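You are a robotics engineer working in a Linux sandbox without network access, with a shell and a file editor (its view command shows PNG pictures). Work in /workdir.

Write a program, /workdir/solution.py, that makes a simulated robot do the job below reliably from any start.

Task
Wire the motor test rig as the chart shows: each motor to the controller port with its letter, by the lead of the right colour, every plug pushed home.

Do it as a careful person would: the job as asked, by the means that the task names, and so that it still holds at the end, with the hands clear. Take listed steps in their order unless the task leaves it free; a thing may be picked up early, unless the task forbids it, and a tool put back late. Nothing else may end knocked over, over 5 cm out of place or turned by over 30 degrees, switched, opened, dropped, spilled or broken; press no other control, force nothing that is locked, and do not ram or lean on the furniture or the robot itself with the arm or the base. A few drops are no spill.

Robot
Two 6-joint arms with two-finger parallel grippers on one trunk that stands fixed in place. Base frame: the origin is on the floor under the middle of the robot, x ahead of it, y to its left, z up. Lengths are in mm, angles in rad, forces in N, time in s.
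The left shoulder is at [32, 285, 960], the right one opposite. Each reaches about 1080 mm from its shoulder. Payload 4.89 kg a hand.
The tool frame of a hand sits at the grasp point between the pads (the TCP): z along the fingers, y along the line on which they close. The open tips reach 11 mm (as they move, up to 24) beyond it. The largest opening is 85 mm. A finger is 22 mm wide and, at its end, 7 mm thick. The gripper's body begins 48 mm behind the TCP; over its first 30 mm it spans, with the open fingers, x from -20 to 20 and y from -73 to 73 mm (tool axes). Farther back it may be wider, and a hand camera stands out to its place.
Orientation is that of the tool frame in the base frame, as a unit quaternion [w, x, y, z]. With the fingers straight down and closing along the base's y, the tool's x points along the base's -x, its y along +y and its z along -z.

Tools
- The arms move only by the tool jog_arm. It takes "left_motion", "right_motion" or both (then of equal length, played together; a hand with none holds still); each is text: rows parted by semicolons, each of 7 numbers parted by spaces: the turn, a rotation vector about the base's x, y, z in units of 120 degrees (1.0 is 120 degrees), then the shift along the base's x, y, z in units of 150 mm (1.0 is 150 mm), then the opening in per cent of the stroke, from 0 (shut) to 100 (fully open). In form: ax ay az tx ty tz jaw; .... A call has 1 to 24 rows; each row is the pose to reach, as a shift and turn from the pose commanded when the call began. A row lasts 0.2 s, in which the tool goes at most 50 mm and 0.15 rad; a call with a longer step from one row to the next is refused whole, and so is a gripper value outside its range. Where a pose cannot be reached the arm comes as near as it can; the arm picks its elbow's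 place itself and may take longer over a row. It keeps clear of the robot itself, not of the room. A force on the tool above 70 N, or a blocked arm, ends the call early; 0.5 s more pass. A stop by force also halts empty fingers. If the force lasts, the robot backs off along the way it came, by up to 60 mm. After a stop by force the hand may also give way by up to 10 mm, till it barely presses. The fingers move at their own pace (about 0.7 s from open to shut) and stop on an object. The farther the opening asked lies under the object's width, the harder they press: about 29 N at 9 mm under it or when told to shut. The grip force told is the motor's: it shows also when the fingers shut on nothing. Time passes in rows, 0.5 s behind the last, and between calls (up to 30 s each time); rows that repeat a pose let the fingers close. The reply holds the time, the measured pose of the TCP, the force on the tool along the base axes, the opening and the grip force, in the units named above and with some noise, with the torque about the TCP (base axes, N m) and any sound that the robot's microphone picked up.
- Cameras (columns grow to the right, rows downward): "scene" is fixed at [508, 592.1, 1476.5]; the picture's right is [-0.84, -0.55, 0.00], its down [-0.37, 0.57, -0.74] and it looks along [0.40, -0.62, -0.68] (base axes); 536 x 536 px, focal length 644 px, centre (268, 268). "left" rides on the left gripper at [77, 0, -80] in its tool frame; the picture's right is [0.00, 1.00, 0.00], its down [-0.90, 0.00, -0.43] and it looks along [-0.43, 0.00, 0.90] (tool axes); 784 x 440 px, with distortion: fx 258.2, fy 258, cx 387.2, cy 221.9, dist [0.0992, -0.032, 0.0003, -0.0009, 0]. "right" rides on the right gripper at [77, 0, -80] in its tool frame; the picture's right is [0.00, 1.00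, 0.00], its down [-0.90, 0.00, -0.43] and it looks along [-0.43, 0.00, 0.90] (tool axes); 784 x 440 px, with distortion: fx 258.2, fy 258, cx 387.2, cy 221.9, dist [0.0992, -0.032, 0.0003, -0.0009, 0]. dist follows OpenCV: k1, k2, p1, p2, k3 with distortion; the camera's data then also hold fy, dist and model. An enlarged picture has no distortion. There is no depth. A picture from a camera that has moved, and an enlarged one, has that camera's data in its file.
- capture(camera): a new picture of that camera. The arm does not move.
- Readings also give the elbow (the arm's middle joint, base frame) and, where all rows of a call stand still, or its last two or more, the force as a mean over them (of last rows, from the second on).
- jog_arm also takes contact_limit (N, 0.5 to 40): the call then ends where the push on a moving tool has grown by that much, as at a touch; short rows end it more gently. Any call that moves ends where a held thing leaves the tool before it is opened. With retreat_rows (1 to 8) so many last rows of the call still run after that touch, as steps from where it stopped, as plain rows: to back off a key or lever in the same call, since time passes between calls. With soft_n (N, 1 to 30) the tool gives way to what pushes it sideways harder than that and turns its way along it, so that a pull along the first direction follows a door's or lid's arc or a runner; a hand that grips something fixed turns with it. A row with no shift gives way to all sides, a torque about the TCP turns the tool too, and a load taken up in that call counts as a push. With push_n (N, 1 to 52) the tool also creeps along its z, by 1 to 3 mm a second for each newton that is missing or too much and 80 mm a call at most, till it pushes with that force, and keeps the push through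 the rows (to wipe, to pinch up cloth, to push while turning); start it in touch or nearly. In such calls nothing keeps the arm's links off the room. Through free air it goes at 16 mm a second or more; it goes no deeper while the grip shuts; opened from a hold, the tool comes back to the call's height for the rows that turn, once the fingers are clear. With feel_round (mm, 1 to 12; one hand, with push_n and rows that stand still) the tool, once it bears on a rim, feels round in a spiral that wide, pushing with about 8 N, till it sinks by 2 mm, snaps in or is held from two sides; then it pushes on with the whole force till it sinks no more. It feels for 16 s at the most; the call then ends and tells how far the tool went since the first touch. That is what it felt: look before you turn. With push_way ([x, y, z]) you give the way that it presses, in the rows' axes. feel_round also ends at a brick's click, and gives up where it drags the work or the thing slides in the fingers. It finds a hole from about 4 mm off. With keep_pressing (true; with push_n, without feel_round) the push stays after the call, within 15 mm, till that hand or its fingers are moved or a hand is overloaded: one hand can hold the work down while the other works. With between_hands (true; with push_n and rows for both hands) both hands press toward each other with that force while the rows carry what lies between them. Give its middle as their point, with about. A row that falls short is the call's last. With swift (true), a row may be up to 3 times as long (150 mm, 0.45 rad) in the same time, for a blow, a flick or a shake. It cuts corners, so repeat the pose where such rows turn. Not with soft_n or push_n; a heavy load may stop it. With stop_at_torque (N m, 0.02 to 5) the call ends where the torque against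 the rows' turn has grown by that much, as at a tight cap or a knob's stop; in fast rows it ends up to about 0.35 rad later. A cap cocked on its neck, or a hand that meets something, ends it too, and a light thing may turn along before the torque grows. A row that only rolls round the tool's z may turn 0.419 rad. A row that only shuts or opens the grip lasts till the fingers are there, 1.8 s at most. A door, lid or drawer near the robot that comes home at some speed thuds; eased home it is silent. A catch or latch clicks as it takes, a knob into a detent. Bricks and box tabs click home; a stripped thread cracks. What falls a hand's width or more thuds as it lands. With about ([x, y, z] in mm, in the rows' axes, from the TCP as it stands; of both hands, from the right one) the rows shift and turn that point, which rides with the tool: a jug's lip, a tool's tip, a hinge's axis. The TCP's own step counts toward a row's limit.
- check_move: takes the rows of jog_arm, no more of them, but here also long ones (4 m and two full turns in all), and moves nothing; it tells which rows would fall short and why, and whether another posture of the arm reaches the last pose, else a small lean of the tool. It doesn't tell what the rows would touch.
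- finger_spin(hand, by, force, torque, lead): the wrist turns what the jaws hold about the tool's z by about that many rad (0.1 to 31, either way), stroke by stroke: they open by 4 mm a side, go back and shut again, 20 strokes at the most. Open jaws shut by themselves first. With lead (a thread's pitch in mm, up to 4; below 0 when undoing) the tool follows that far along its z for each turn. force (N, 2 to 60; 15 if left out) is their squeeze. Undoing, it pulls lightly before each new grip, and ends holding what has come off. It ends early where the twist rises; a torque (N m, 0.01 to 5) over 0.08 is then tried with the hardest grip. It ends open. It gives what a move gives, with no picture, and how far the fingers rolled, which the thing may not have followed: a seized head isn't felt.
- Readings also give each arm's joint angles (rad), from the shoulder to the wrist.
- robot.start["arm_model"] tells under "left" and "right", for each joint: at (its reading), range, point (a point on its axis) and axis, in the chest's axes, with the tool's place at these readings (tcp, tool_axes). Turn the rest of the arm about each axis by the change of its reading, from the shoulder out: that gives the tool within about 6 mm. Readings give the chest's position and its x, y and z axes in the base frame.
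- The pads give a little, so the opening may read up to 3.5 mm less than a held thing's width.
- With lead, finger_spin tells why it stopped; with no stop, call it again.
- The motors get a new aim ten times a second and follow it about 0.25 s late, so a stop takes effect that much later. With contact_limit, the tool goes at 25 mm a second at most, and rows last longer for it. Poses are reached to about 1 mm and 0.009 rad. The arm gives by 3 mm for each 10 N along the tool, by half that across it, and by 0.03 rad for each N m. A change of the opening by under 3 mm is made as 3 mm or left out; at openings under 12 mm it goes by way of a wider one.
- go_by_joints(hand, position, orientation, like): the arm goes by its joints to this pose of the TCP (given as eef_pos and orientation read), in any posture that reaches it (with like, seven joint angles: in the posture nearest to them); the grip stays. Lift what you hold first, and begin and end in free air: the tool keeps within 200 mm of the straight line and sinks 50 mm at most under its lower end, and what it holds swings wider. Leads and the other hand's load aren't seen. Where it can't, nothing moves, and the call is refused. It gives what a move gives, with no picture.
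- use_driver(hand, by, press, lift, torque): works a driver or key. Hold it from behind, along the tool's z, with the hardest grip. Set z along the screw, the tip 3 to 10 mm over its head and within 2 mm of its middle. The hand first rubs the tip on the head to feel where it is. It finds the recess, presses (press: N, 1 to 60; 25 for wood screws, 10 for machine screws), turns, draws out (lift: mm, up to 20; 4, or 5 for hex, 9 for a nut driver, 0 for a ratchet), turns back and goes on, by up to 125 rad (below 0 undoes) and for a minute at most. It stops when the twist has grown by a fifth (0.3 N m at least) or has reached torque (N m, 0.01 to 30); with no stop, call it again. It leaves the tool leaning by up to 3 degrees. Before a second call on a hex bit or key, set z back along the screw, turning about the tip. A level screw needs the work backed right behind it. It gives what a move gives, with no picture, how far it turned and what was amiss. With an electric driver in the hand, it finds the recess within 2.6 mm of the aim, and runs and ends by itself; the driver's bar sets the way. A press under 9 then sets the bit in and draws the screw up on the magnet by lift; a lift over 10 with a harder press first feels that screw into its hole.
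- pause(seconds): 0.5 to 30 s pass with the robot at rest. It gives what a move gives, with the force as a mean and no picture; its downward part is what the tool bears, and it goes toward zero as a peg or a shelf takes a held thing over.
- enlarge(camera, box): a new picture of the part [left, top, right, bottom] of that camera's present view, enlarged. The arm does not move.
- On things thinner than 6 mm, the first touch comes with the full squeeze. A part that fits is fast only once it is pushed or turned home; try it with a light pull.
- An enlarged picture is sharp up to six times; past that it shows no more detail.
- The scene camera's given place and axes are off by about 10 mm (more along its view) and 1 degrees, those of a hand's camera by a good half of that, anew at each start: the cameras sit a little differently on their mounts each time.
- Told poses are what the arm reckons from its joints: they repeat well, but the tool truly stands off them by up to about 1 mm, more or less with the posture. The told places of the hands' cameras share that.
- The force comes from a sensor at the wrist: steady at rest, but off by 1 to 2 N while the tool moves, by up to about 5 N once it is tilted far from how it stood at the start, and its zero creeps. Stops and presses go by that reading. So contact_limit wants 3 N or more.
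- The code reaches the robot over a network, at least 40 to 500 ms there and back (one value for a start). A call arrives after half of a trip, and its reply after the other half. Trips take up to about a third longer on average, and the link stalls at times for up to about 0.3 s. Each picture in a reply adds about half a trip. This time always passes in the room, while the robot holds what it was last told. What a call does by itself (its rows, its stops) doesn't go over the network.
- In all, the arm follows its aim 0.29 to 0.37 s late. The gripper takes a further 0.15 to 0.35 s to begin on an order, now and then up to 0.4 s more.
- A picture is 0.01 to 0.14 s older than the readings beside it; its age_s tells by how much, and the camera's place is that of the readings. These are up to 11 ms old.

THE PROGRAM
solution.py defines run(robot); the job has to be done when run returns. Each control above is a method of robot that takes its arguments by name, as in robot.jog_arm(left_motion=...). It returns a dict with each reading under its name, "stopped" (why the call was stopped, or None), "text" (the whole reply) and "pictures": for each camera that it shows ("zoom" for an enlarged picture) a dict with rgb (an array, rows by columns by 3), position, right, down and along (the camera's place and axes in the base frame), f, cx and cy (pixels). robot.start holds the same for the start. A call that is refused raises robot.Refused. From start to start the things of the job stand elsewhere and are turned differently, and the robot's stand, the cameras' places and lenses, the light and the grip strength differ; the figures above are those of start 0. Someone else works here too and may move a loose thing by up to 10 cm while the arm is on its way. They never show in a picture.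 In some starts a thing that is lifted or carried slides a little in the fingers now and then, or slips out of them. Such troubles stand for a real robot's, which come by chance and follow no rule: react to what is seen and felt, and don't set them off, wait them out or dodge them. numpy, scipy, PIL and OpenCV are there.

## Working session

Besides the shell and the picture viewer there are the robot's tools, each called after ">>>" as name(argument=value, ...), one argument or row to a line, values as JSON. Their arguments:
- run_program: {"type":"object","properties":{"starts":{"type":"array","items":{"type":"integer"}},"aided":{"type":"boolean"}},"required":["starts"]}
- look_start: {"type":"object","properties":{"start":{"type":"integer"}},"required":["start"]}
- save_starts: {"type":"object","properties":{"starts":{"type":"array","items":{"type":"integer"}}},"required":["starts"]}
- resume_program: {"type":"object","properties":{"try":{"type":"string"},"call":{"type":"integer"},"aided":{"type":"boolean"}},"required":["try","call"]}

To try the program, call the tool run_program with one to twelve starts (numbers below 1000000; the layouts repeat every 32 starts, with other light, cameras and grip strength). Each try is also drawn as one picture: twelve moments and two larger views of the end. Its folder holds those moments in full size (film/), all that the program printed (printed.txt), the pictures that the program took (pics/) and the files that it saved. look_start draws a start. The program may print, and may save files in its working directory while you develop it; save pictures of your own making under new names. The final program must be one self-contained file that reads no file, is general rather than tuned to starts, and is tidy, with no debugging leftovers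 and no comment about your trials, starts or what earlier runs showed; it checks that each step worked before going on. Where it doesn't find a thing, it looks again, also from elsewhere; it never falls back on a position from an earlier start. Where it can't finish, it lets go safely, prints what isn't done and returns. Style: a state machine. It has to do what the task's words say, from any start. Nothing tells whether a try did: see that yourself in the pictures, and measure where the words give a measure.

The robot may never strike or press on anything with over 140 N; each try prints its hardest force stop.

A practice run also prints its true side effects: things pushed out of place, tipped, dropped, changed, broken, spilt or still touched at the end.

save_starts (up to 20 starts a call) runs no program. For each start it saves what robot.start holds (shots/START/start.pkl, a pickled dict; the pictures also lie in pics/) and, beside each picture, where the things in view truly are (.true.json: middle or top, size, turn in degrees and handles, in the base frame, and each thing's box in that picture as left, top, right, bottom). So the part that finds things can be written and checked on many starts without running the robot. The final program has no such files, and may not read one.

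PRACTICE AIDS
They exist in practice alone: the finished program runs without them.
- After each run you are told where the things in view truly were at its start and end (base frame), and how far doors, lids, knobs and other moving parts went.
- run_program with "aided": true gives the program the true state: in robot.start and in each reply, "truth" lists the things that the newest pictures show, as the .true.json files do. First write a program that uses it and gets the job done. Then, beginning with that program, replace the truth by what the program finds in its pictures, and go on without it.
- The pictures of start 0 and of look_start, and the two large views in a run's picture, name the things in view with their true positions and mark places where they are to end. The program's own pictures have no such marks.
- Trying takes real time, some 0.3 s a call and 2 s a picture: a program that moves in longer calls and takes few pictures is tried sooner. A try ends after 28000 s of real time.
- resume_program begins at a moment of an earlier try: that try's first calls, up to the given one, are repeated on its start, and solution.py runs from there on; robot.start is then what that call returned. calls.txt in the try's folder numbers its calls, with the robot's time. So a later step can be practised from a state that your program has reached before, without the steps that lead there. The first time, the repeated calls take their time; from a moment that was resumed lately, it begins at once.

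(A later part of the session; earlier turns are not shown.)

```bash
cd /workdir && sed -n 470,670p src/h_job.py
```

```text
        hands.jaws(hand, gap)
        self.held.pop(hand, None)
        here = hands.aim[hand]
        back = first_of(enumerate(here.backed(far) for far in (70, 50, 30, 0)), lambda pose: ease(hand, pose) > 0)
        if hands.wary:
            hands.back_out(hand, back.p - here.p)
        else:
            hands.move(hand, back, speed=100.0)

    def take_hanging(self, hand, expected, viewpoints, distance, reach, grips):
        """Take a hanging plug by its narrow faces; the other hand swings it round if it faces the wrong way."""
        hands, room, holder, gap = self.hands, self.room, OTHER[hand], PLUG_WIDE + 20
        hands.opening[hand] = 60.0
        for _ in range(3):
            tru(self, "before draw")  #dbg
            # A plug at rest may hang askew; drawn up a little, it falls into line under its cord.
            for _ in range(2):
                hands.move(holder, hands.aim[holder].shifted(DRAW * Z / 2), speed=20.0, rest=2)
                tru(self, "drawn")  #dbg
            fit, sightings = self.sight_plug(hand, expected.shifted(DRAW * Z), viewpoints, distance, reach)
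            found = self.free_grip(hand, fit.plug, grips, gap, room.other_arm(hand))
            if found:
                return self.grasp_plug(hand, fit._replace(plug=found[0]), sightings, found[1], PLUG_WIDE, gap)

            def swung(pose, spin, shift):
                return pose.turned(Z * spin * DEG, fit.plug.p).shifted(shift)

            def allowed(swing):
                top = swung(hands.aim[holder], *swing)
                return ease(holder, top) > 0.08 and room.clearance(holder, top) > 30 and all(
                    self.free_grip(hand, swung(fit.plug, swing[0] + stray, swing[1]), grips, gap,
                                   arm_balls(holder, top, hands.gap(holder)), 5.0) for stray in (0, -12, 12))

            shifts = [np.array(v) for v in itertools.product((0, -50), (0, -50), (0, 50))]
            swing = first_of([(abs(spin) + 0.3 * norm(v), (spin, v)) for spin in range(-105, 106, 15) for v in shifts],
                             allowed)
            print("swing", swing)  #dbg
            room.travel(hand, room.home(hand))
            room.travel(holder, swung(hands.aim[holder], *swing), speed=120.0)
            expected = swung(fit.plug, *swing)
        raise Setback(f"the {self.colour} plug does not hang so that it can be taken")

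    def take_first(self):
        """The left hand takes the plug that hangs from the right one."""
        top = self.hands.aim["right"]
        ahead = azimuth(-top.R[:, 0])
        self.take_hanging("left", curling(top.p - 40 * heading(ahead) - 195 * Z, ahead, -12 * DEG),
                          [(-70, 32), (-10, 30), (-45, 25), (-100, 30), (15, 25)], 270, 36,
                          [plug_grip(slant * DEG, Y) for slant in (42, 37)])
        return self.let_hang

    def let_hang(self):
        """The right hand lets go, and the left one holds the lead out with the other plug hanging."""
        hands, room, rig = self.hands, self.room, self.rig
        aside = min(rig.p[1] - 280, 10)
        options = [(abs(tilt - 50) + 0.3 * abs(x - 50) + 0.1 * abs(y - aside),
                    curling([rig.p[0] + x, y, rig.p[2] + 430], 150 * DEG, tilt * DEG) @ self.held["left"].inverse())
                   for tilt in (50, 58, 66) for x in (50, 35, 20) for y in (aside, aside + 30)]
        hang = first_of(options, lambda pose: ease("left", pose) > 0.2)
        if hands.holds("right"):
            span = norm(hands.aim["right"].to_world(TIP * Z) - (hands.aim["left"] @ self.held["left"]).p)
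            # The cord between the hands must stay slack.
            share = min(1.0, span / 175)
            options = [(lean + far, Pose(hang.p - share * np.array([45, far, 130]), crosswise(lean * DEG)))
                       for lean in (30, 40, 50) for far in (120, 140, 160)]
            room.together(hang, first_of(options, lambda pose: room.pair_clearance(hang, pose) > 10), speed=120.0)
            hands.jaws("right", 45.0)
            self.held.pop("right", None)
            hands.move("right", hands.aim["right"].shifted([-30, -70, 30]))
        else:
            room.travel("left", hang, speed=120.0)
        return self.pinch_second

    def pinch_second(self):
        """The right hand takes the hanging plug by its nose, and leaves the body free for the left one."""
        top = self.hands.aim["left"] @ self.held["left"]
        toward = azimuth(top.R[:, 0])
        self.take_hanging("right", curling(top.p + 65 * heading(toward) - 235 * Z, toward + math.pi, -8 * DEG),
                          [(50, 24), (-15, 24), (90, 26), (20, 30), (70, 35)], 300, 45,
                          [nose_grip(slant * DEG) for slant in (12, 17, 22)])
        return self.plug_motor

    # ------------------------------------------------------------ into the sockets

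    def seat(self, socket, height=0.0):
        """The left tool's pose with its plug so high over a socket: a port from the front, a motor from the left."""
        poses = [self.rig @ Pose(SOCKETS[socket] + height * Z, axes(-Z, side * X)) @ self.held["left"].inverse()
                 for side in (-1, 1)]
        return max(poses, key=lambda pose: pose.R[:, 2] @ self.rig.R @ (X if socket < 5 else -Y))

    def offer_pose(self, left_poses):
        """Where the right hand holds the second plug nose down before the rig, with the left one at these poses."""
        held, room, motor = self.held["right"], self.room, self.wiring[self.colour][1]
        options = []
        for toward, lean, roll in itertools.product(range(40, 121, 10), (68, 76, 84, 92), (0, math.pi)):
            R = leaning(toward * DEG, lean * DEG) @ turn(Z * roll) @ held.R
            tilt, spin = math.acos(np.clip(-R[2, 2], -1, 1)) / DEG, wrap(azimuth(R[:, 0]) / DEG + 10, 180)
            options += [(abs(ahead + 70) + abs(aside + 110) + abs(spin) + 2 * max(0, tilt - 12) + lean,
                         Pose(self.rig.to_world([ahead, SOCKETS[motor, 1] + aside, 105]), R) @ held.inverse())
                        for ahead in (-70, -90, -110) for aside in (-110, -140, -80) if tilt < 45 and abs(spin) < 45]

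        def allowed(pose):
            plug = pose @ held
            take = plug @ plug_grip(48 * DEG, -X * np.sign(plug.R[0, 0]))
            return (all(room.pair_clearance(left, pose.shifted(rise * Z)) > 8 for left, rise in left_poses)
                    and all(ease("left", p) > 0.08 and room.clearance("left", p, 30) > 10
                            for p in (take, take.backed(50))))

        return first_of(options, allowed)

    def check_rig(self, socket):
        """Bring the rig's frame up to date from where the left hand is, and from beside that if need be."""
        hands, before, steady = self.hands, self.rig, False
        for shift, width in ((None, 300), ([-25, 25, 15], 450), ([0, -40, 0], 450)):
            if shift is not None:
                hands.move("left", hands.aim["left"].shifted(shift), rest=2)
            view = hands.look("left", self.rig.to_world(SOCKETS[socket]), width)
            rig, seen = track_rig(view, self.rig, self.filled)
            print("rig", rig.p - self.rig.p, (azimuth(rig.R[:, 0]) - self.yaw) / DEG, np.array(seen))  #dbg
            moved, self.room.rig = norm(rig.p - self.rig.p), rig
            if socket in seen and moved < 8:
                return
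            steady = moved < 8 and (steady or len(seen) >= 3)
        if not steady:
            self.room.rig = before
            raise Setback("the rig's sockets are not to be seen")

    def check_grip(self):
        """See how far the plug has slid in the left fingers."""
        hands = self.hands
        tool = hands.measured("left")
        plug = tool @ self.held["left"]
        view = hands.look("left", plug.to_world(PLUG_MIDDLE + 5 * Z), 60, past_fingers=False)
        far = slide(Sighting(view, self.colour, plug.p, finger_boxes(tool, hands.gap("left"))), plug, tool.R[:, 1])
        print("slide", far)  #dbg
        self.held["left"] = self.held["left"].backed(-far)

    def height(self, socket):
        """How far the left hand is above where it would hold its plug home in a socket."""
        return (self.hands.measured("left").p - self.seat(socket).p)[2]

    def press(self, socket, *forces, **options):
        """Push the left hand's plug down with one force after another. Returns whether it snapped home."""
        hands = self.hands
        start = hands.measured("left").p
        for force in forces:
            hands.play({"left": [hands.aim["left"]] * 3}, push_n=force, push_way=[0, 0, -1], **options)
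            print("pushed", force, options, self.rig.to_local((hands.measured("left") @ self.held["left"]).p) - SOCKETS[socket], hands.force("left"), said(self)[:2])  #dbg
            if hands.heard("snap"):
                self.filled[socket] = self.colour
            skid = norm((hands.measured("left").p - start)[:2])
            if socket in self.filled or self.height(socket) < -2 or skid > 2.5:
                break
        return socket in self.filled

    def feel_for_slot(self, socket):
        """Feel round on a socket's rim, and set the plug upright again."""
        hands, held = self.hands, self.held["left"]
        if self.press(socket, 3) or self.press(socket, 10, feel_round=5):
            return
        upright, tip = self.seat(socket), (hands.measured("left") @ held).to_world(BLADE * Z)
        hands.move("left", upright.shifted(tip - (upright @ held).to_world(BLADE * Z) + 0.5 * Z), rest=2)
        if hands.heard("snap"):
            self.filled[socket] = self.colour

    def press_shoulders(self, socket):
        """Push a plug that stands in its slot with the finger ends on top of it, on both sides of the cord."""
        hands = self.hands
        hands.jaws("left", hands.gap("left") + 8)
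        hands.move("left", self.seat(socket, PLUG_BODY + 4), speed=40.0)
        hands.jaws("left", 6.0)
        self.press(socket, 15, 28, 38, 46)

    def push_home(self, socket):
        """Push the left hand's plug into a socket; only a plug that has entered the slot is pushed hard."""
        self.check_grip()
        self.hands.settle("left", self.seat(socket, BLADE + 3))
        for attempt in range(4):
            if attempt:
                self.feel_for_slot(socket)
            if socket in self.filled or self.press(socket, 12, 22):
                break
            if self.height(socket) < BLADE - 2:
                if not (self.press(socket, 30, 38) or self.press(socket, 1)):
                    self.press_shoulders(socket)
                break
        if not self.press(socket, 1):
            raise Setback(f"the {self.colour} plug did not snap home")

    def let_go(self, width, way, far):
        """The left hand leaves a plug in its socket."""
        hands = self.hands
        hands.jaws("left", width + 11)
        hands.take_bearings("left")
        del self.held["left"]
        hands.back_out("left", 45 * way)
        hands.back_out("left", first_of(enumerate(far * way - back * X for back in (0, 30, 60, 100)),
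                                        lambda shift: ease("left", hands.aim["left"].shifted(shift)) > 0.02))

    def plug_motor(self):
        hands, room = self.hands, self.room
```

```bash
cd /workdir && cat src/a_core.py
```

```text
"""Wire the motor test rig as its chart shows.

The hand cameras find the rig and read its letters and the chart. If the rig stands on a lead, the left hand
sets the rig aside, and pushes it back once that lead is wired. Lead by lead: the right hand lifts the lead off
the bench by its cord, the left hand takes the plug that hangs from it, the right hand pinches the nose of the
other plug, the left hand pushes its plug into the motor till it snaps, takes the other one over and pushes it
into the controller's port. Job is the state machine; a step that fails its check leads to Job.recover.

Lengths are in mm and angles in rad, in the robot's base frame.
"""
import collections
import contextlib
import functools
import itertools
import math

import cv2
import numpy as np
from scipy import ndimage
from scipy.optimize import least_squares, linear_sum_assignment
from scipy.spatial import cKDTree
from scipy.spatial.transform import Rotation

X, Y, Z = np.eye(3)
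DEG = math.pi / 180
HANDS = ("left", "right")
OTHER = {"left": "right", "right": "left"}


class Setback(Exception):
    """A step did not work; the state machine decides what comes next."""


class NoWay(Setback):
    """The arms have no pose or no free way for a step, and have not moved."""


# ---------------------------------------------------------------- geometry

def unit(v):
    v = np.asarray(v, float)
    return v / (np.linalg.norm(v) + 1e-12)


def norm(v):
    return float(np.linalg.norm(v))


def cross(a, b):
    return np.array([a[1] * b[2] - a[2] * b[1], a[2] * b[0] - a[0] * b[2], a[0] * b[1] - a[1] * b[0]])


def heading(angle):
    return np.array([math.cos(angle), math.sin(angle), 0.0])


def azimuth(v):
    return math.atan2(v[1], v[0])


def wrap(angle, period=2 * math.pi):
    return (angle + period / 2) % period - period / 2


def turn(rotvec):
    return cv2.Rodrigues(np.asarray(rotvec, float).reshape(3, 1))[0]


def turn_between(a, b):
    """Rotation vector that carries the axes a onto the axes b."""
    return Rotation.from_matrix(b @ a.T).as_rotvec()


def axes(z, x):
    """Right-handed axes with this z, and their x as near to the given one as can be."""
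    z = unit(z)
    x = unit(x - z * (z @ x))
    return np.column_stack([x, cross(z, x), z])


def leaning(toward, lean):
    """Tool axes: fingers down, swung toward an azimuth by lean, the camera trailing."""
    return turn(Z * toward) @ turn(-Y * lean) @ np.diag([-1.0, 1.0, -1.0])


class Pose:
    def __init__(self, p, R):
        self.p, self.R = np.asarray(p, float), np.asarray(R, float)

    def __matmul__(self, other):
        return Pose(self.p + self.R @ other.p, self.R @ other.R)

    def inverse(self):
        return Pose(-self.R.T @ self.p, self.R.T)

    def to_world(self, points):
        return np.asarray(points, float) @ self.R.T + self.p

    def to_local(self, points):
        return (np.asarray(points, float) - self.p) @ self.R

    def shifted(self, v):
        return Pose(self.p + v, self.R)

    def backed(self, distance):
        return self.shifted(-distance * self.R[:, 2])

    def turned(self, rotvec, about):
        Q = turn(rotvec)
        return Pose(about + Q @ (self.p - about), Q @ self.R)

    def toward(self, other, share):
        return Pose(self.p + share * (other.p - self.p), turn(share * turn_between(self.R, other.R)) @ self.R)


def crossing(start, way, half):
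    """How far from their starts lines enter and leave a box round the origin."""
    half = np.asarray(half)
    first, second = (-half - start) / (way + 1e-9), (half - start) / (way + 1e-9)
    return np.minimum(first, second).max(-1), np.maximum(first, second).min(-1)


# ---------------------------------------------------------------- the arms

SHOULDER = np.array([60.0, -420.0, 960.0])  # of the right arm; the left one is its mirror image
UPPER_ARM, FOREARM, ARM_OFFSET, WRIST, TOOL = 425.0, 392.0, 134.0, 100.0, 242.0
JOINT_LOW = np.array([-2.9, -1.6, 0.25, -1.05, 0.25, -2.98])
JOINT_HIGH = np.array([2.9, 1.9, 2.75, 4.65, 2.5, 2.98])
MIRROR = {"left": np.diag([1.0, -1.0, 1.0]), "right": np.eye(3)}
STROKE = 85.0
THINNEST_CORD, THICKEST_CORD = 1.2, 5.0  # as the opening reads with a cord in the fingers
TIP = 23.7  # how far nearly shut fingers reach beyond the TCP
FINGER_BALLS = 20  # so many of hand_balls() belong to the fingers
CAMERA = Pose([77.0, 0.0, -80.0], axes([-0.43, 0, 0.90], Y))


def joints_for(hand, pose):
    """Joint angles for a tool pose in the arm's usual posture, or None if out of range."""
    M = MIRROR[hand]
    R = M @ pose.R @ M
    w = M @ pose.p - TOOL * R[:, 2] - SHOULDER
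    if math.hypot(w[0], w[1]) <= ARM_OFFSET:
        return None
    pan = azimuth(w) - math.asin(ARM_OFFSET / math.hypot(w[0], w[1]))
    ahead, aside = heading(pan), heading(pan + math.pi / 2)
    u = unit(cross(R[:, 2], aside))
    x, z = (w - WRIST * u) @ ahead, (w - WRIST * u)[2]
    bend = (x * x + z * z - UPPER_ARM ** 2 - FOREARM ** 2) / (2 * UPPER_ARM * FOREARM)
    if abs(bend) > 1:
        return None
    elbow = math.acos(bend)
    lift = math.atan2(x, z) - math.atan2(FOREARM * math.sin(elbow), UPPER_ARM + FOREARM * bend)
    pitch = wrap(lift + elbow - math.atan2(-u[2], u @ ahead) - 1.8) + 1.8
    q = np.array([pan, lift, elbow, pitch, math.acos(np.clip(R[:, 2] @ aside, -1, 1)),
                  math.atan2(u @ R[:, 1], -u @ R[:, 0])])
    return q if np.all(q > JOINT_LOW) and np.all(q < JOINT_HIGH) else None


def ease(hand, pose):
    """How far the joints stay from their limits at a tool pose; below zero if it is out of reach."""
    q = joints_for(hand, pose)
    return -1.0 if q is None else float(min((q - JOINT_LOW).min(), (JOINT_HIGH - q).min()))


def arm_at(hand, q):
    """The tool pose, and the elbow and the three wrist joints, at these joint angles."""
    ahead, aside = heading(q[0]), heading(q[0] + math.pi / 2)
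    elbow = SHOULDER + 7 * aside + UPPER_ARM * (math.sin(q[1]) * ahead + math.cos(q[1]) * Z)
    first = elbow + FOREARM * (math.sin(q[1] + q[2]) * ahead + math.cos(q[1] + q[2]) * Z)
    second = first + (ARM_OFFSET - 7) * aside
    u = math.cos(q[1] + q[2] - q[3]) * ahead - math.sin(q[1] + q[2] - q[3]) * Z
    along = math.cos(q[4]) * aside + math.sin(q[4]) * cross(aside, u)
    third = second + WRIST * u
    M = MIRROR[hand]
    R = axes(along, -u) @ turn(Z * q[5])
    return Pose(M @ (third + TOOL * along), M @ R @ M), np.array([elbow, first, second, third]) @ M


@functools.lru_cache(maxsize=64)
def hand_balls(gap):
    """Balls (x, y, z, radius; tool frame) that cover the gripper and its camera."""
    y, tip = gap / 2, TIP - 12.7 * (gap / STROKE) ** 2.5
    finger = [(x, y + 3.5, tip - d, 5) for x in (-6, 6) for d in (5, 13, 21)]
    finger += [(0, y + 10, tip - 30, 13), (0, y + 15, tip - 48, 17), (0, 0.75 * y + 24, -45, 21), (0, 42, -66, 25)]
    body = [(0, 0, -68, 27), (-40, 0, -96, 26), (82, 0, -92, 21), (55, 0, -108, 10)]
    body += [(0, 0, z, 42) for z in (-118, -160, -200)]
    return np.array(finger + [(x, -s, z, r) for x, s, z, r in finger] + body, float)


def placed(pose, balls):
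    return np.column_stack([pose.to_world(balls[:, :3]), balls[:, 3]])


def arm_balls(hand, pose, gap, q=None):
    """Balls (x, y, z, radius; base frame) that cover hand, wrist and forearm, or None if out of reach."""
    q = joints_for(hand, pose) if q is None else q
    if q is None:
        return None
    elbow, first, second, third = arm_at(hand, q)[1]
    spans = ((first, elbow, (0.2, 0.4, 0.6)), (first, second, (-0.15, 0.15, 0.55)),
             (second, third, (-0.22, 0.1, 0.5)), (third, pose.p, (-0.2, 0)))
    links = [a + share * (b - a) for a, b, shares in spans for share in shares]
    return np.vstack([placed(pose, hand_balls(gap)), np.column_stack([links, np.full(len(links), 55.0)])])


def room_between(a, b):
    return float((np.linalg.norm(a[:, None, :3] - b[:, :3], axis=2) - a[:, 3:] - b[:, 3]).min())


def room_to_box(balls, frame, half):
    return float((np.linalg.norm(np.maximum(np.abs(frame.to_local(balls[:, :3])) - half, 0), axis=1)
                  - balls[:, 3]).min())


def route(hand, start, goal, q_start):
    """The way between two tool poses as a function of 0..1: straight if the joints allow it."""
    q_goal = joints_for(hand, goal)
    if q_goal is None:
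        raise NoWay(f"a pose is out of the {hand} arm's reach")
    steps = [q_start] + [joints_for(hand, start.toward(goal, s)) for s in np.linspace(0, 1, 17)[1:]]
    short = norm(goal.p - start.p) < 40 and norm(turn_between(start.R, goal.R)) < 0.2
    if short or all(q is not None for q in steps) and np.abs(np.diff(steps, axis=0)).max() < 0.5:
        return lambda s: start.toward(goal, s)

    def by_joints(s):
        pose = arm_at(hand, q_start + s * (q_goal - q_start))[0]
        straight = Pose(start.p + s * (goal.p - start.p), pose.R)
        return straight if on_line else pose

    swept = [Pose(start.p + s * (goal.p - start.p), arm_at(hand, q_start + s * (q_goal - q_start))[0].R)
             for s in np.linspace(0, 1, 25)[1:]]
    steps = [q_start] + [joints_for(hand, pose) for pose in swept]
    on_line = all(q is not None for q in steps) and np.abs(np.diff(steps, axis=0)).max() < 0.5
    return by_joints


# ---------------------------------------------------------------- pictures

RING = np.array([heading(a) for a in np.arange(12) * math.pi / 6])
WHITE = 200.0  # pictures are balanced so that lit white plastic reads this


class View:
    """An undistorted picture, with the pose of the camera that took it."""

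    def __init__(self, picture, offset, mount, white):
        self.rgb = (picture["rgb"] * (WHITE / white)).astype(np.float32)
        self.told = Pose(picture["position"] - offset, axes(picture["along"], np.asarray(picture["right"])))
        self.f = float(picture["f"])
        self.centre = np.array([picture["cx"], picture["cy"]]) - 0.5
        self.pose = self.told @ mount
        self.clear = np.ones(self.rgb.shape[:2], np.float32)

    def project(self, points):
        v = self.pose.to_local(points)
        return v[..., :2] / np.maximum(v[..., 2:], 1.0) * self.f + self.centre

    def rays(self, pixels):
        flat = (np.asarray(pixels, float) - self.centre) / self.f
        return np.concatenate([flat, np.ones(flat.shape[:-1] + (1,))], -1) @ self.pose.R.T

    def on_level(self, pixels, z):
        rays = self.rays(pixels)
        return self.pose.p + rays * (z - self.pose.p[2]) / np.minimum(rays[..., 2:], -1e-3)

    def hide(self, balls):
        """Rule out the parts of the picture that these balls cover."""
        for *centre, radius in balls:
            v = self.pose.to_local(centre)
            if v[2] > radius + 5:
                rim = centre + (radius + 2.5) * RING @ axes(centre - self.pose.p, self.pose.R[:, 0]).T
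                cv2.fillConvexPoly(self.clear, np.clip(self.project(rim), -9999, 9999).astype(np.int32), 0)

    def shows(self, points):
        uv = self.project(points)
        return np.all((uv >= 1) & (uv <= np.array(self.clear.shape[::-1]) - 2), -1) & (sample(self.clear, uv) > 0.5)

    def scale(self, point):
        """Pixels per mm at a point."""
        return self.f / max(self.pose.to_local(point)[2], 1.0)

    def sample(self, points, image=None):
        return sample(self.rgb if image is None else image, self.project(points))


def sample(image, pixels):
    """Bilinear look-up at any array of pixel positions."""
    flat = np.asarray(pixels, np.float32).reshape(-1, 2)
    padded = np.pad(flat, ((0, 512 - len(flat) % 512), (0, 0))).reshape(-1, 512, 2)
    out = cv2.remap(image, padded, None, cv2.INTER_LINEAR, borderMode=cv2.BORDER_REPLICATE)
    return out.reshape((-1,) + image.shape[2:])[:len(flat)].reshape(np.shape(pixels)[:-1] + image.shape[2:])


def sheet(centre, right, down, width, height, step):
    """A grid of points on a flat rectangle, as rows by columns."""
    u, v = np.meshgrid(np.arange(-width / 2, width / 2, step), np.arange(-height / 2, height / 2, step))
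    return centre + u[..., None] * right + v[..., None] * down


def blur(image, sigma):
    return cv2.GaussianBlur(image, (0, 0), sigma)


def disc(radius):
    size = 2 * max(1, int(round(radius))) + 1
    return cv2.getStructuringElement(cv2.MORPH_ELLIPSE, (size, size))


# ---------------------------------------------------------------- the robot

class Hands:
    """Moves the arms to absolute poses and takes pictures with the hand cameras."""

    def __init__(self, robot):
        self.robot = robot
        self.reply = robot.start
        self.lens = {h: robot.start["pictures"][h] for h in HANDS}
        self.mount = {h: Pose(np.zeros(3), np.eye(3)) for h in HANDS}
        self.white = {h: np.full(3, WHITE) for h in HANDS}
        self.offsets = {h: [self.lens[h]["position"] - (self.measured(h) @ CAMERA).p] for h in HANDS}
        self.aim = {h: self.measured(h) for h in HANDS}
        self.opening = {h: min(STROKE, self.gap(h)) for h in HANDS}
        self.gripped = {}  # hand: the width of what it shut on
        self.wary = False  # whether longer moves are made slowly, and end at a touch

    def measured(self, hand):
        w, x, y, z = self.reply[hand + "_orientation"]
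        return Pose(self.reply[hand + "_eef_pos"], Rotation.from_quat([x, y, z, w]).as_matrix())

    def gap(self, hand):
        return self.reply[hand + "_finger_gap"]

    def holds(self, hand):
        return self.opening[hand] == 0 and self.gap(hand) > 0.2

    def holds_fast(self, hand):
        """Whether a hand still holds what it shut on. A cord's width reads too unsteadily to go by."""
        width = self.gripped.get(hand, np.inf)
        return self.holds(hand) and (width < THICKEST_CORD or self.gap(hand) > 0.55 * width)

    def check_hold(self, hand):
        if hand in self.gripped and not self.holds_fast(hand):
            del self.gripped[hand]
            raise Setback(f"something slipped in the {hand} fingers")

    def heard(self, sound):
        return any(sound in line for line in self.reply["text"].splitlines() if line.startswith("heard"))

    def force(self, hand):
        return np.array(self.reply[hand + "_ft_force"])

    def joints(self, hand):
        return np.array(self.reply[hand + "_joint angles"])[[0, 1, 3, 4, 5, 6]]

    def play(self, paths, **options):
        """One jog_arm call through lists of poses. Returns why it stopped early, or None."""
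        for hand, path in paths.items():
            aim = self.aim[hand]
            rows = [[*turn_between(aim.R, pose.R) / (120 * DEG), *(pose.p - aim.p) / 150,
                     100 * self.opening[hand] / STROKE] for pose in path]
            options[hand + "_motion"] = "; ".join(" ".join(f"{v:.5f}" for v in row) for row in rows)
        try:
            self.reply = self.robot.jog_arm(**options)
        except self.robot.Refused as refusal:
            raise Setback(f"a move was refused: {refusal}")
        for hand, path in paths.items():
            crept = self.reply["stopped"] or "push_n" in options
            self.aim[hand] = self.measured(hand) if crept else path[-1]
        for hand in paths:
            self.check_hold(hand)
        return self.reply["stopped"]

    def go(self, left=None, right=None, speed=220.0, rest=0):
        """Glide one or both hands to their goals; a way that is blocked is a setback."""
        goals = {h: g for h, g in zip(HANDS, (left, right)) if g is not None}
        ways = {h: route(h, self.aim[h], g, self.joints(h)) for h, g in goals.items()}
        shares = np.linspace(0, 1, 25)
        cost = np.zeros(24)
        for way in ways.values():
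            poses = [way(s) for s in shares]
            cost = np.maximum(cost, [max(norm(b.p - a.p) / (0.2 * speed), norm(turn_between(a.R, b.R)) / 0.13)
                                     for a, b in zip(poses, poses[1:])])
        total = np.r_[0, np.cumsum(cost + 1e-6)]
        ramp = [0.5] if total[-1] > 1.5 else []
        pace = np.cumsum(ramp + [1.0] * max(1, math.ceil(total[-1] - len(ramp))) + ramp)
        rows = list(np.interp(pace / pace[-1] * total[-1], total, shares)) + [1.0] * rest
        guard = {"contact_limit": 8.0} if self.wary and ramp else {}
        for part in np.array_split(rows, math.ceil(len(rows) / 24)):
            free = {hand: self.force(hand) for hand in ways}
            stopped = self.play({h: [way(s) for s in part] for h, way in ways.items()}, **guard)
            if stopped and guard:
                self.play({h: [self.aim[h].shifted(np.clip(2 * (self.force(h) - free[h]), -20, 20))] * 2 for h in ways})
            if stopped:
                raise Setback(f"a move ended early: {stopped}")
        for hand, goal in goals.items():
            self.check_arrival(hand, goal, 6)

    def check_arrival(self, hand, goal, tolerance):
        off = norm(self.measured(hand).p - goal.p)
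        if off > 2.5:
            self.take_bearings(hand)
        if off > tolerance:
            raise Setback(f"the {hand} arm did not get where it should")

    def take_bearings(self, hand):
        """An arm that bears no load stands where it was told to."""
        if norm(self.force(hand)) < 8:
            self.aim[hand] = self.measured(hand)

    def move(self, hand, goal, **options):
        self.go(**{hand: goal}, **options)

    def feel(self, hand, goal, limit=4.0):
        """Creep straight toward a goal. Returns whether something was touched on the way."""
        start = self.aim[hand]
        rows = min(24, max(1, math.ceil(norm(goal.p - start.p) / 5)))
        if self.play({hand: [start.toward(goal, (i + 1) / rows) for i in range(rows)]}, contact_limit=limit):
            return True
        self.check_arrival(hand, goal, 12)
        return False

    def back_out(self, hand, shift):
        """Draw a hand out from between cords; where one catches it, give way sideways."""
        way = unit(shift)
        end, free = self.aim[hand].p + shift, self.force(hand)
        for _ in range(6):
            here = self.aim[hand]
            if not self.feel(hand, here.shifted(way * ((end - here.p) @ way))):
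                return
            push = self.force(hand) - free
            print("caught", hand, self.aim[hand].p, push)  #dbg
            self.feel(hand, self.aim[hand].shifted(20 * unit(push - way * (push @ way)) - 10 * way))
        raise Setback(f"the {hand} fingers are caught on something")

    def settle(self, hand, goal):
        """Go to a pose close by and take out what the arm is off by."""
        self.move(hand, goal, speed=60.0, rest=2)
        now = self.measured(hand)
        if norm(now.p - goal.p) > 0.35:
            self.move(hand, self.aim[hand].shifted(goal.p - now.p), rest=2)

    def jaws(self, hand, opening):
        self.opening[hand] = opening
        self.gripped.pop(hand, None)
        self.play({hand: [self.aim[hand]] * 3})
        if self.holds(hand):
            self.gripped[hand] = self.gap(hand)
        return self.gap(hand)

    def wait(self, seconds):
        self.reply = self.robot.pause(seconds=seconds)
        for hand in HANDS:
            self.take_bearings(hand)

    def camera(self, hand):
        return self.measured(hand) @ CAMERA @ self.mount[hand]

    def look(self, hand, target, width, past_fingers=True):
        """An enlarged picture round a point, about width mm wide there."""
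        lens = self.lens[hand]
        rows, columns = lens["rgb"].shape[:2]
        v = self.camera(hand).to_local(target)
        flat = v[:2] / max(v[2], 1.0)
        r2 = min(flat @ flat, 2.0)
        middle = flat * (1 + lens["dist"][0] * r2 + lens["dist"][1] * r2 * r2) * lens["f"] + [lens["cx"], lens["cy"]]
        reach = np.clip(width / 2 * lens["f"] / max(v[2], 1.0), columns / 12, columns / 2)
        half = reach * np.array([1, rows / columns])
        middle = np.clip(middle, half, np.array([columns, rows]) - half)
        box = [int(round(c)) for c in (*(middle - half), *(middle + half))]
        picture = self.robot.enlarge(camera=hand, box=box)["pictures"]["zoom"]
        # The told places of camera and tool differ by a steady bit; pictures are put in the tool's reckoning.
        self.offsets[hand].append(picture["position"] - (self.measured(hand) @ CAMERA).p)
        view = View(picture, np.median(self.offsets[hand], axis=0), self.mount[hand], self.white[hand])
        if past_fingers:
            view.hide(placed(self.measured(hand), hand_balls(self.gap(hand))[:FINGER_BALLS]))
        return view


def viewpoint(target, toward, lean, distance, above=0.0):
    """A tool pose whose camera sees the target at this distance, that much above its picture's middle."""
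    R = leaning(toward, lean)
    sight = R @ CAMERA.R @ turn(X * above) @ Z
    return Pose(target - distance * sight - R @ CAMERA.p, R)
```

```bash
cd /workdir && cat src/e_room.py; cat st.py; cat mk.py; cat src/main.py; cat src/t79.py src/t77_lib.py
```

```text
# ---------------------------------------------------------------- keeping clear

class Room:
    """What the arms must keep clear of: the bench, the rig, the chart and each other."""

    def __init__(self, hands):
        self.hands, self.rig, self.chart = hands, None, None

    def boxes(self):
        rig = self.rig
        out = [(rig @ Pose(middle, np.eye(3)), half) for middle, half in RIG_BOXES]
        out.append((Pose(rig.p - 400 * Z, np.eye(3)), (700, 1500, 400)))
        if self.chart is None:
            out.append((Pose(rig.p + [350, -80, 170], np.eye(3)), (150, 260, 170)))
        else:
            out.append((self.chart @ CHART_SHEET[0], CHART_SHEET[1]))
            out.append((Pose(np.r_[self.chart.p[:2] + [60, 0], rig.p[2] + 40], np.eye(3)), (110, 212, 40)))
        return out

    def clearance(self, hand, pose, gap=None, other=None):
        """Least distance of an arm to the room and to the other arm's balls."""
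        balls = arm_balls(hand, pose, self.hands.opening[hand] if gap is None else gap)
        if balls is None:
            return -100.0
        room = min(room_to_box(balls, frame, half) for frame, half in self.boxes())
        return room if other is None else min(room, room_between(balls, other))

    def other_arm(self, hand):
        other = OTHER[hand]
        return arm_balls(other, self.hands.aim[other], self.hands.opening[other], self.hands.joints(other))

    def ways(self, hand, stops):
        """Poses along a hand's way through some stops, or None if one of these is out of reach."""
        joints = [self.hands.joints(hand)] + [joints_for(hand, stop) for stop in stops]
        if any(q is None for q in joints):
            return None
        legs = [route(hand, *leg) for leg in zip([self.hands.aim[hand], *stops], stops, joints)]
        return [leg(s) for leg in legs for s in np.linspace(0, 1, 11)[1:]]

    @staticmethod
    def freest(choices, clearance, at_start, at_goal, enough):
        """The first way that keeps clear enough, else the clearest; it may be as tight as its ends."""
        enough = min(enough, at_goal - 3, max(at_start - 3, 2.0))
        best, most = None, min(0.0, max(at_start - 1, -40.0), max(at_goal - 1, -12.0))
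        for choice in choices:
            clear = clearance(choice)
            if clear > most:
                best, most = choice, clear
            if best is not None and most >= enough:
                break
        if best is None:
            raise NoWay("there is no free way")
        return best

    def travel(self, hand, goal, avoid=np.zeros((0, 4)), **options):
        """Move one hand to a goal, by a detour if the straight way comes too near to something."""
        start, other = self.hands.aim[hand], np.vstack([self.other_arm(hand), avoid])
        middle = start.toward(goal, 0.5)
        aside = Y if hand == "left" else -Y
        detours = [[], [goal.backed(70)], [start.backed(70)], [start.backed(70), goal.backed(70)]]
        detours += [[middle.shifted(v)] for v in (100 * Z, -120 * X, 100 * Z - 120 * X, 150 * aside - 80 * X)]
        detours += [[start.shifted(v), goal.shifted(v)] for v in (100 * Z - 60 * X, -150 * X)]
        detours += [[start.backed(70), self.home(hand), goal.backed(70)], [self.home(hand)]]

        def least(poses):
            return min(self.clearance(hand, pose, other=other) for pose in poses) if poses else -100.0

        for stop in self.freest(detours, lambda stops: least(self.ways(hand, stops + [goal])),
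                                least([start]), least([goal]), 25.0):
            self.hands.move(hand, stop, speed=options.get("speed", 220.0))
        self.hands.move(hand, goal, **options)

    def pair_clearance(self, left, right, margin=0.03):
        """Least distance of both arms to the room and to each other at these two poses."""
        if min(ease("left", left), ease("right", right)) < margin:
            return -100.0
        balls = arm_balls("right", right, self.hands.opening["right"])
        return min(self.clearance("left", left, other=balls), self.clearance("right", right))

    def together(self, left, right, **options):
        """Move both hands at once, by a detour if the straight ways come too near to something."""
        start = [self.hands.aim[hand] for hand in HANDS]
        middle = [a.toward(b, 0.5) for a, b in zip(start, (left, right))]
        shifts = [(-60 * X,) * 2, (50 * Z - 50 * X,) * 2, (-40 * X, -40 * X - 50 * Y), (-130 * X,) * 2,
                  (50 * Y - 60 * Z, 0 * X), (80 * Y - 80 * Z, 20 * Z)]
        detours = [[]] + [[[pose.shifted(v) for pose, v in zip(middle, pair)]] for pair in shifts]

        def least(detour):
            ways = [self.ways(hand, list(stops)) for hand, stops in zip(HANDS, zip(*detour, (left, right)))]
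            return min(self.pair_clearance(*pair, 0.0) for pair in zip(*ways)) if all(ways) else -100.0

        at_start, at_goal = self.pair_clearance(*start, 0.0), self.pair_clearance(left, right)
        for stop in self.freest(detours, least, at_start, at_goal, 15.0):
            self.hands.go(*stop, **options)
        self.hands.go(left, right, **options)

    def home(self, hand):
        if hand == "left":
            return Pose([self.rig.p[0] - 200, 400, self.rig.p[2] + 290], leaning(0, 20 * DEG))
        return Pose([self.rig.p[0] - 200, -300, self.rig.p[2] + 290], leaning(0.2, 20 * DEG))

    def make_way(self, hand):
        """Take an empty hand well out of the other one's way."""
        self.travel(hand, self.home(hand).shifted(MIRROR[hand] @ [-60, -240, 60]))

    def look_from(self, hand, target, toward, lean, distance, width, above=12 * DEG, avoid=np.zeros((0, 4))):
        """A picture of a target from the free viewpoint that is most like the one asked for."""
        other = np.vstack([self.other_arm(hand), avoid])
        changes = itertools.product((0, 8, -8, 16, -16, 24, 34), (0, 12, -12, 25, -25, 40, -40), (0, 30, 70, 130))
        for tilt, swing, back in sorted(changes, key=lambda c: abs(c[0]) + abs(c[1]) + 0.3 * c[2]):
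            pose = viewpoint(target, toward + swing * DEG, lean + tilt * DEG, distance + back, above)
            if ease(hand, pose) > 0.06 and self.clearance(hand, pose, other=other) > 25:
                self.travel(hand, pose, avoid, rest=2)
                return self.hands.look(hand, target, width)
        raise NoWay(f"the {hand} camera has no free viewpoint")
exec(open('lib.py').read())
import zlib,io
class _U(pickle.Unpickler):
    def persistent_load(self, k): return None if k == 'robot' else globals()[k[1:]]
def state(f): return _U(io.BytesIO(zlib.decompress(open(glob.glob(f)[0],'rb').read()))).load()[0]

def cases(kind):
    import re
    out=[]
    for f in sorted(glob.glob('runs/*/log.txt')):
        run=f.split('/')[1]
        if run<'024': continue
        for l in open(f):
            w=l.split()
            if re.match('-- '+kind,l): out.append((run,int(w[4]),int(w[6]),w[2]))
    return out
#!/usr/bin/env python3
"""mk.py main.py [state.bin ...]"""
import sys,glob,py_compile
t=''.join(open(f).read() for f in sorted(glob.glob('/workdir/src/[a-h]_*.py')))
if len(sys.argv)==1: t=''.join(l for l in t.splitlines(True) if not l.rstrip().endswith('#dbg'))
if len(sys.argv)>1:
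    t+=open('/workdir/src/dev.py').read()
    if len(sys.argv)>2: t+='RESUME = %r\n'%[open(glob.glob(a)[0],'rb').read() for a in sys.argv[2:]]
    t+=open(sys.argv[1]).read()
open('/workdir/solution.py','w').write(t);py_compile.compile('/workdir/solution.py',doraise=True)

PEEK += ['plug_port', 'fetch_lead', 'return_rig']
def run(robot):
    import traceback
    job, state = begin(robot)
    n = 0
    while state is not None:
        try:
            state = steps(job, state)
        except Exception as e:
            tb = [f.name for f in traceback.extract_tb(e.__traceback__) if f.name not in ('g', '_dplay')][2:]
            print('SETBACK', job.colour, tb, repr(e)); say('SB', CALLS[0], job.colour, '>'.join(tb[:3]), str(e)[:60] if isinstance(e, Setback) else repr(e))
            peek(job, 'fail'); n += 1
            state = job.recover if n < 12 else job.stop if n == 12 else None
    say('filled', len(job.filled), 'todo', job.todo, 'real', round(time.time() - _T0))

def fake(robot):
    job, state = begin(robot)
    resync(job, robot)
    h = job.hands
    h.mount = {k: Pose(np.zeros(3), np.eye(3)) for k in HANDS}
    h.white = {k: np.full(3, WHITE) for k in HANDS}
    yaw = 11 * DEG
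    t = [x for x in things(job, 'green plug', 'yellow plug', 'red plug', 'white plug') if abs(x['centre'][2] - 798) < 3]
    old = job.rig
    job.room.rig = Pose([680.6, 232.0, 750], turn(Z * yaw))
    job.room.chart = job.room.chart.shifted([-90, 0, 0])
    tool = h.measured('left')
    job.held['left'] = min((tool.inverse() @ job.rig @ Pose(SOCKETS[2] + 10 * Z, axes(-Z, s * X)) for s in (1, -1)), key=lambda p: norm(p.R - job.held['left'].R))
    h.gripped['left'] = h.gap('left')
    return job
def show(job, tag):
    h = job.hands
    m = job.rig.to_local((h.measured('left') @ job.held['left']).p) - SOCKETS[2]
    F, T, s = h.force('left') @ job.rig.R, np.array(h.reply['left_ft_torque']) @ job.rig.R, said(job)[:3]
    t = h.robot.capture(camera='left').get('truth') or []
    t = [x for x in (t['things'] if isinstance(t, dict) else t) if x['name'] == 'blue plug' and x['centre'][2] < 819 and x['centre'][1] < 300]
    say(tag, m.round(1), 'F', F.round(1), 'T', T, 'gap', h.gap('left'), [(job.rig.to_local(x['centre']).round(1), x.get('yaw'), x.get('tilt'), x.get('foot_top_z')) for x in t], [x for x in s if 'heard' in x])
    h.look('left', (h.measured('left') @ job.held['left']).p, 70)
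def run(robot):
    job, state = begin(robot); resync(job, robot); h = job.hands
    job.room.rig = Pose([680.6, 232.0, 750], turn(Z * 11 * DEG))
    job.room.chart = job.room.chart.shifted([-90, 0, 0])
    job.held = {}; h.gripped = {}
    for k in HANDS: h.opening[k] = h.gap(k); say(k, job.rig.to_local(h.aim[k].p), h.aim[k].R[:, 2], h.joints(k), joints_for(k, h.aim[k]), h.gap(k), job.room.clearance(k, h.aim[k]))
    _checkpoint(job, 'stop')

def fake(robot):
    job, state = begin(robot)
    resync(job, robot)
    h = job.hands
    h.mount = {k: Pose(np.zeros(3), np.eye(3)) for k in HANDS}
    h.white = {k: np.full(3, WHITE) for k in HANDS}
    yaw = 11 * DEG
    t = [x for x in things(job, 'green plug', 'yellow plug', 'red plug', 'white plug') if abs(x['centre'][2] - 798) < 3]
    old = job.rig
    job.room.rig = Pose([680.6, 232.0, 750], turn(Z * yaw))
    job.room.chart = job.room.chart.shifted([-90, 0, 0])
    tool = h.measured('left')
    job.held['left'] = min((tool.inverse() @ job.rig @ Pose(SOCKETS[2] + 10 * Z, axes(-Z, s * X)) for s in (1, -1)), key=lambda p: norm(p.R - job.held['left'].R))
    h.gripped['left'] = h.gap('left')
    return job
def show(job, tag):
    h = job.hands
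    m = job.rig.to_local((h.measured('left') @ job.held['left']).p) - SOCKETS[2]
    F, T, s = h.force('left') @ job.rig.R, np.array(h.reply['left_ft_torque']) @ job.rig.R, said(job)[:3]
    t = h.robot.capture(camera='left').get('truth') or []
    t = [x for x in (t['things'] if isinstance(t, dict) else t) if x['name'] == 'blue plug' and x['centre'][2] < 819 and x['centre'][1] < 300]
    say(tag, m.round(1), 'F', F.round(1), 'T', T, 'gap', h.gap('left'), [(job.rig.to_local(x['centre']).round(1), x.get('yaw'), x.get('tilt'), x.get('foot_top_z')) for x in t], [x for x in s if 'heard' in x])
    h.look('left', (h.measured('left') @ job.held['left']).p, 70)
```

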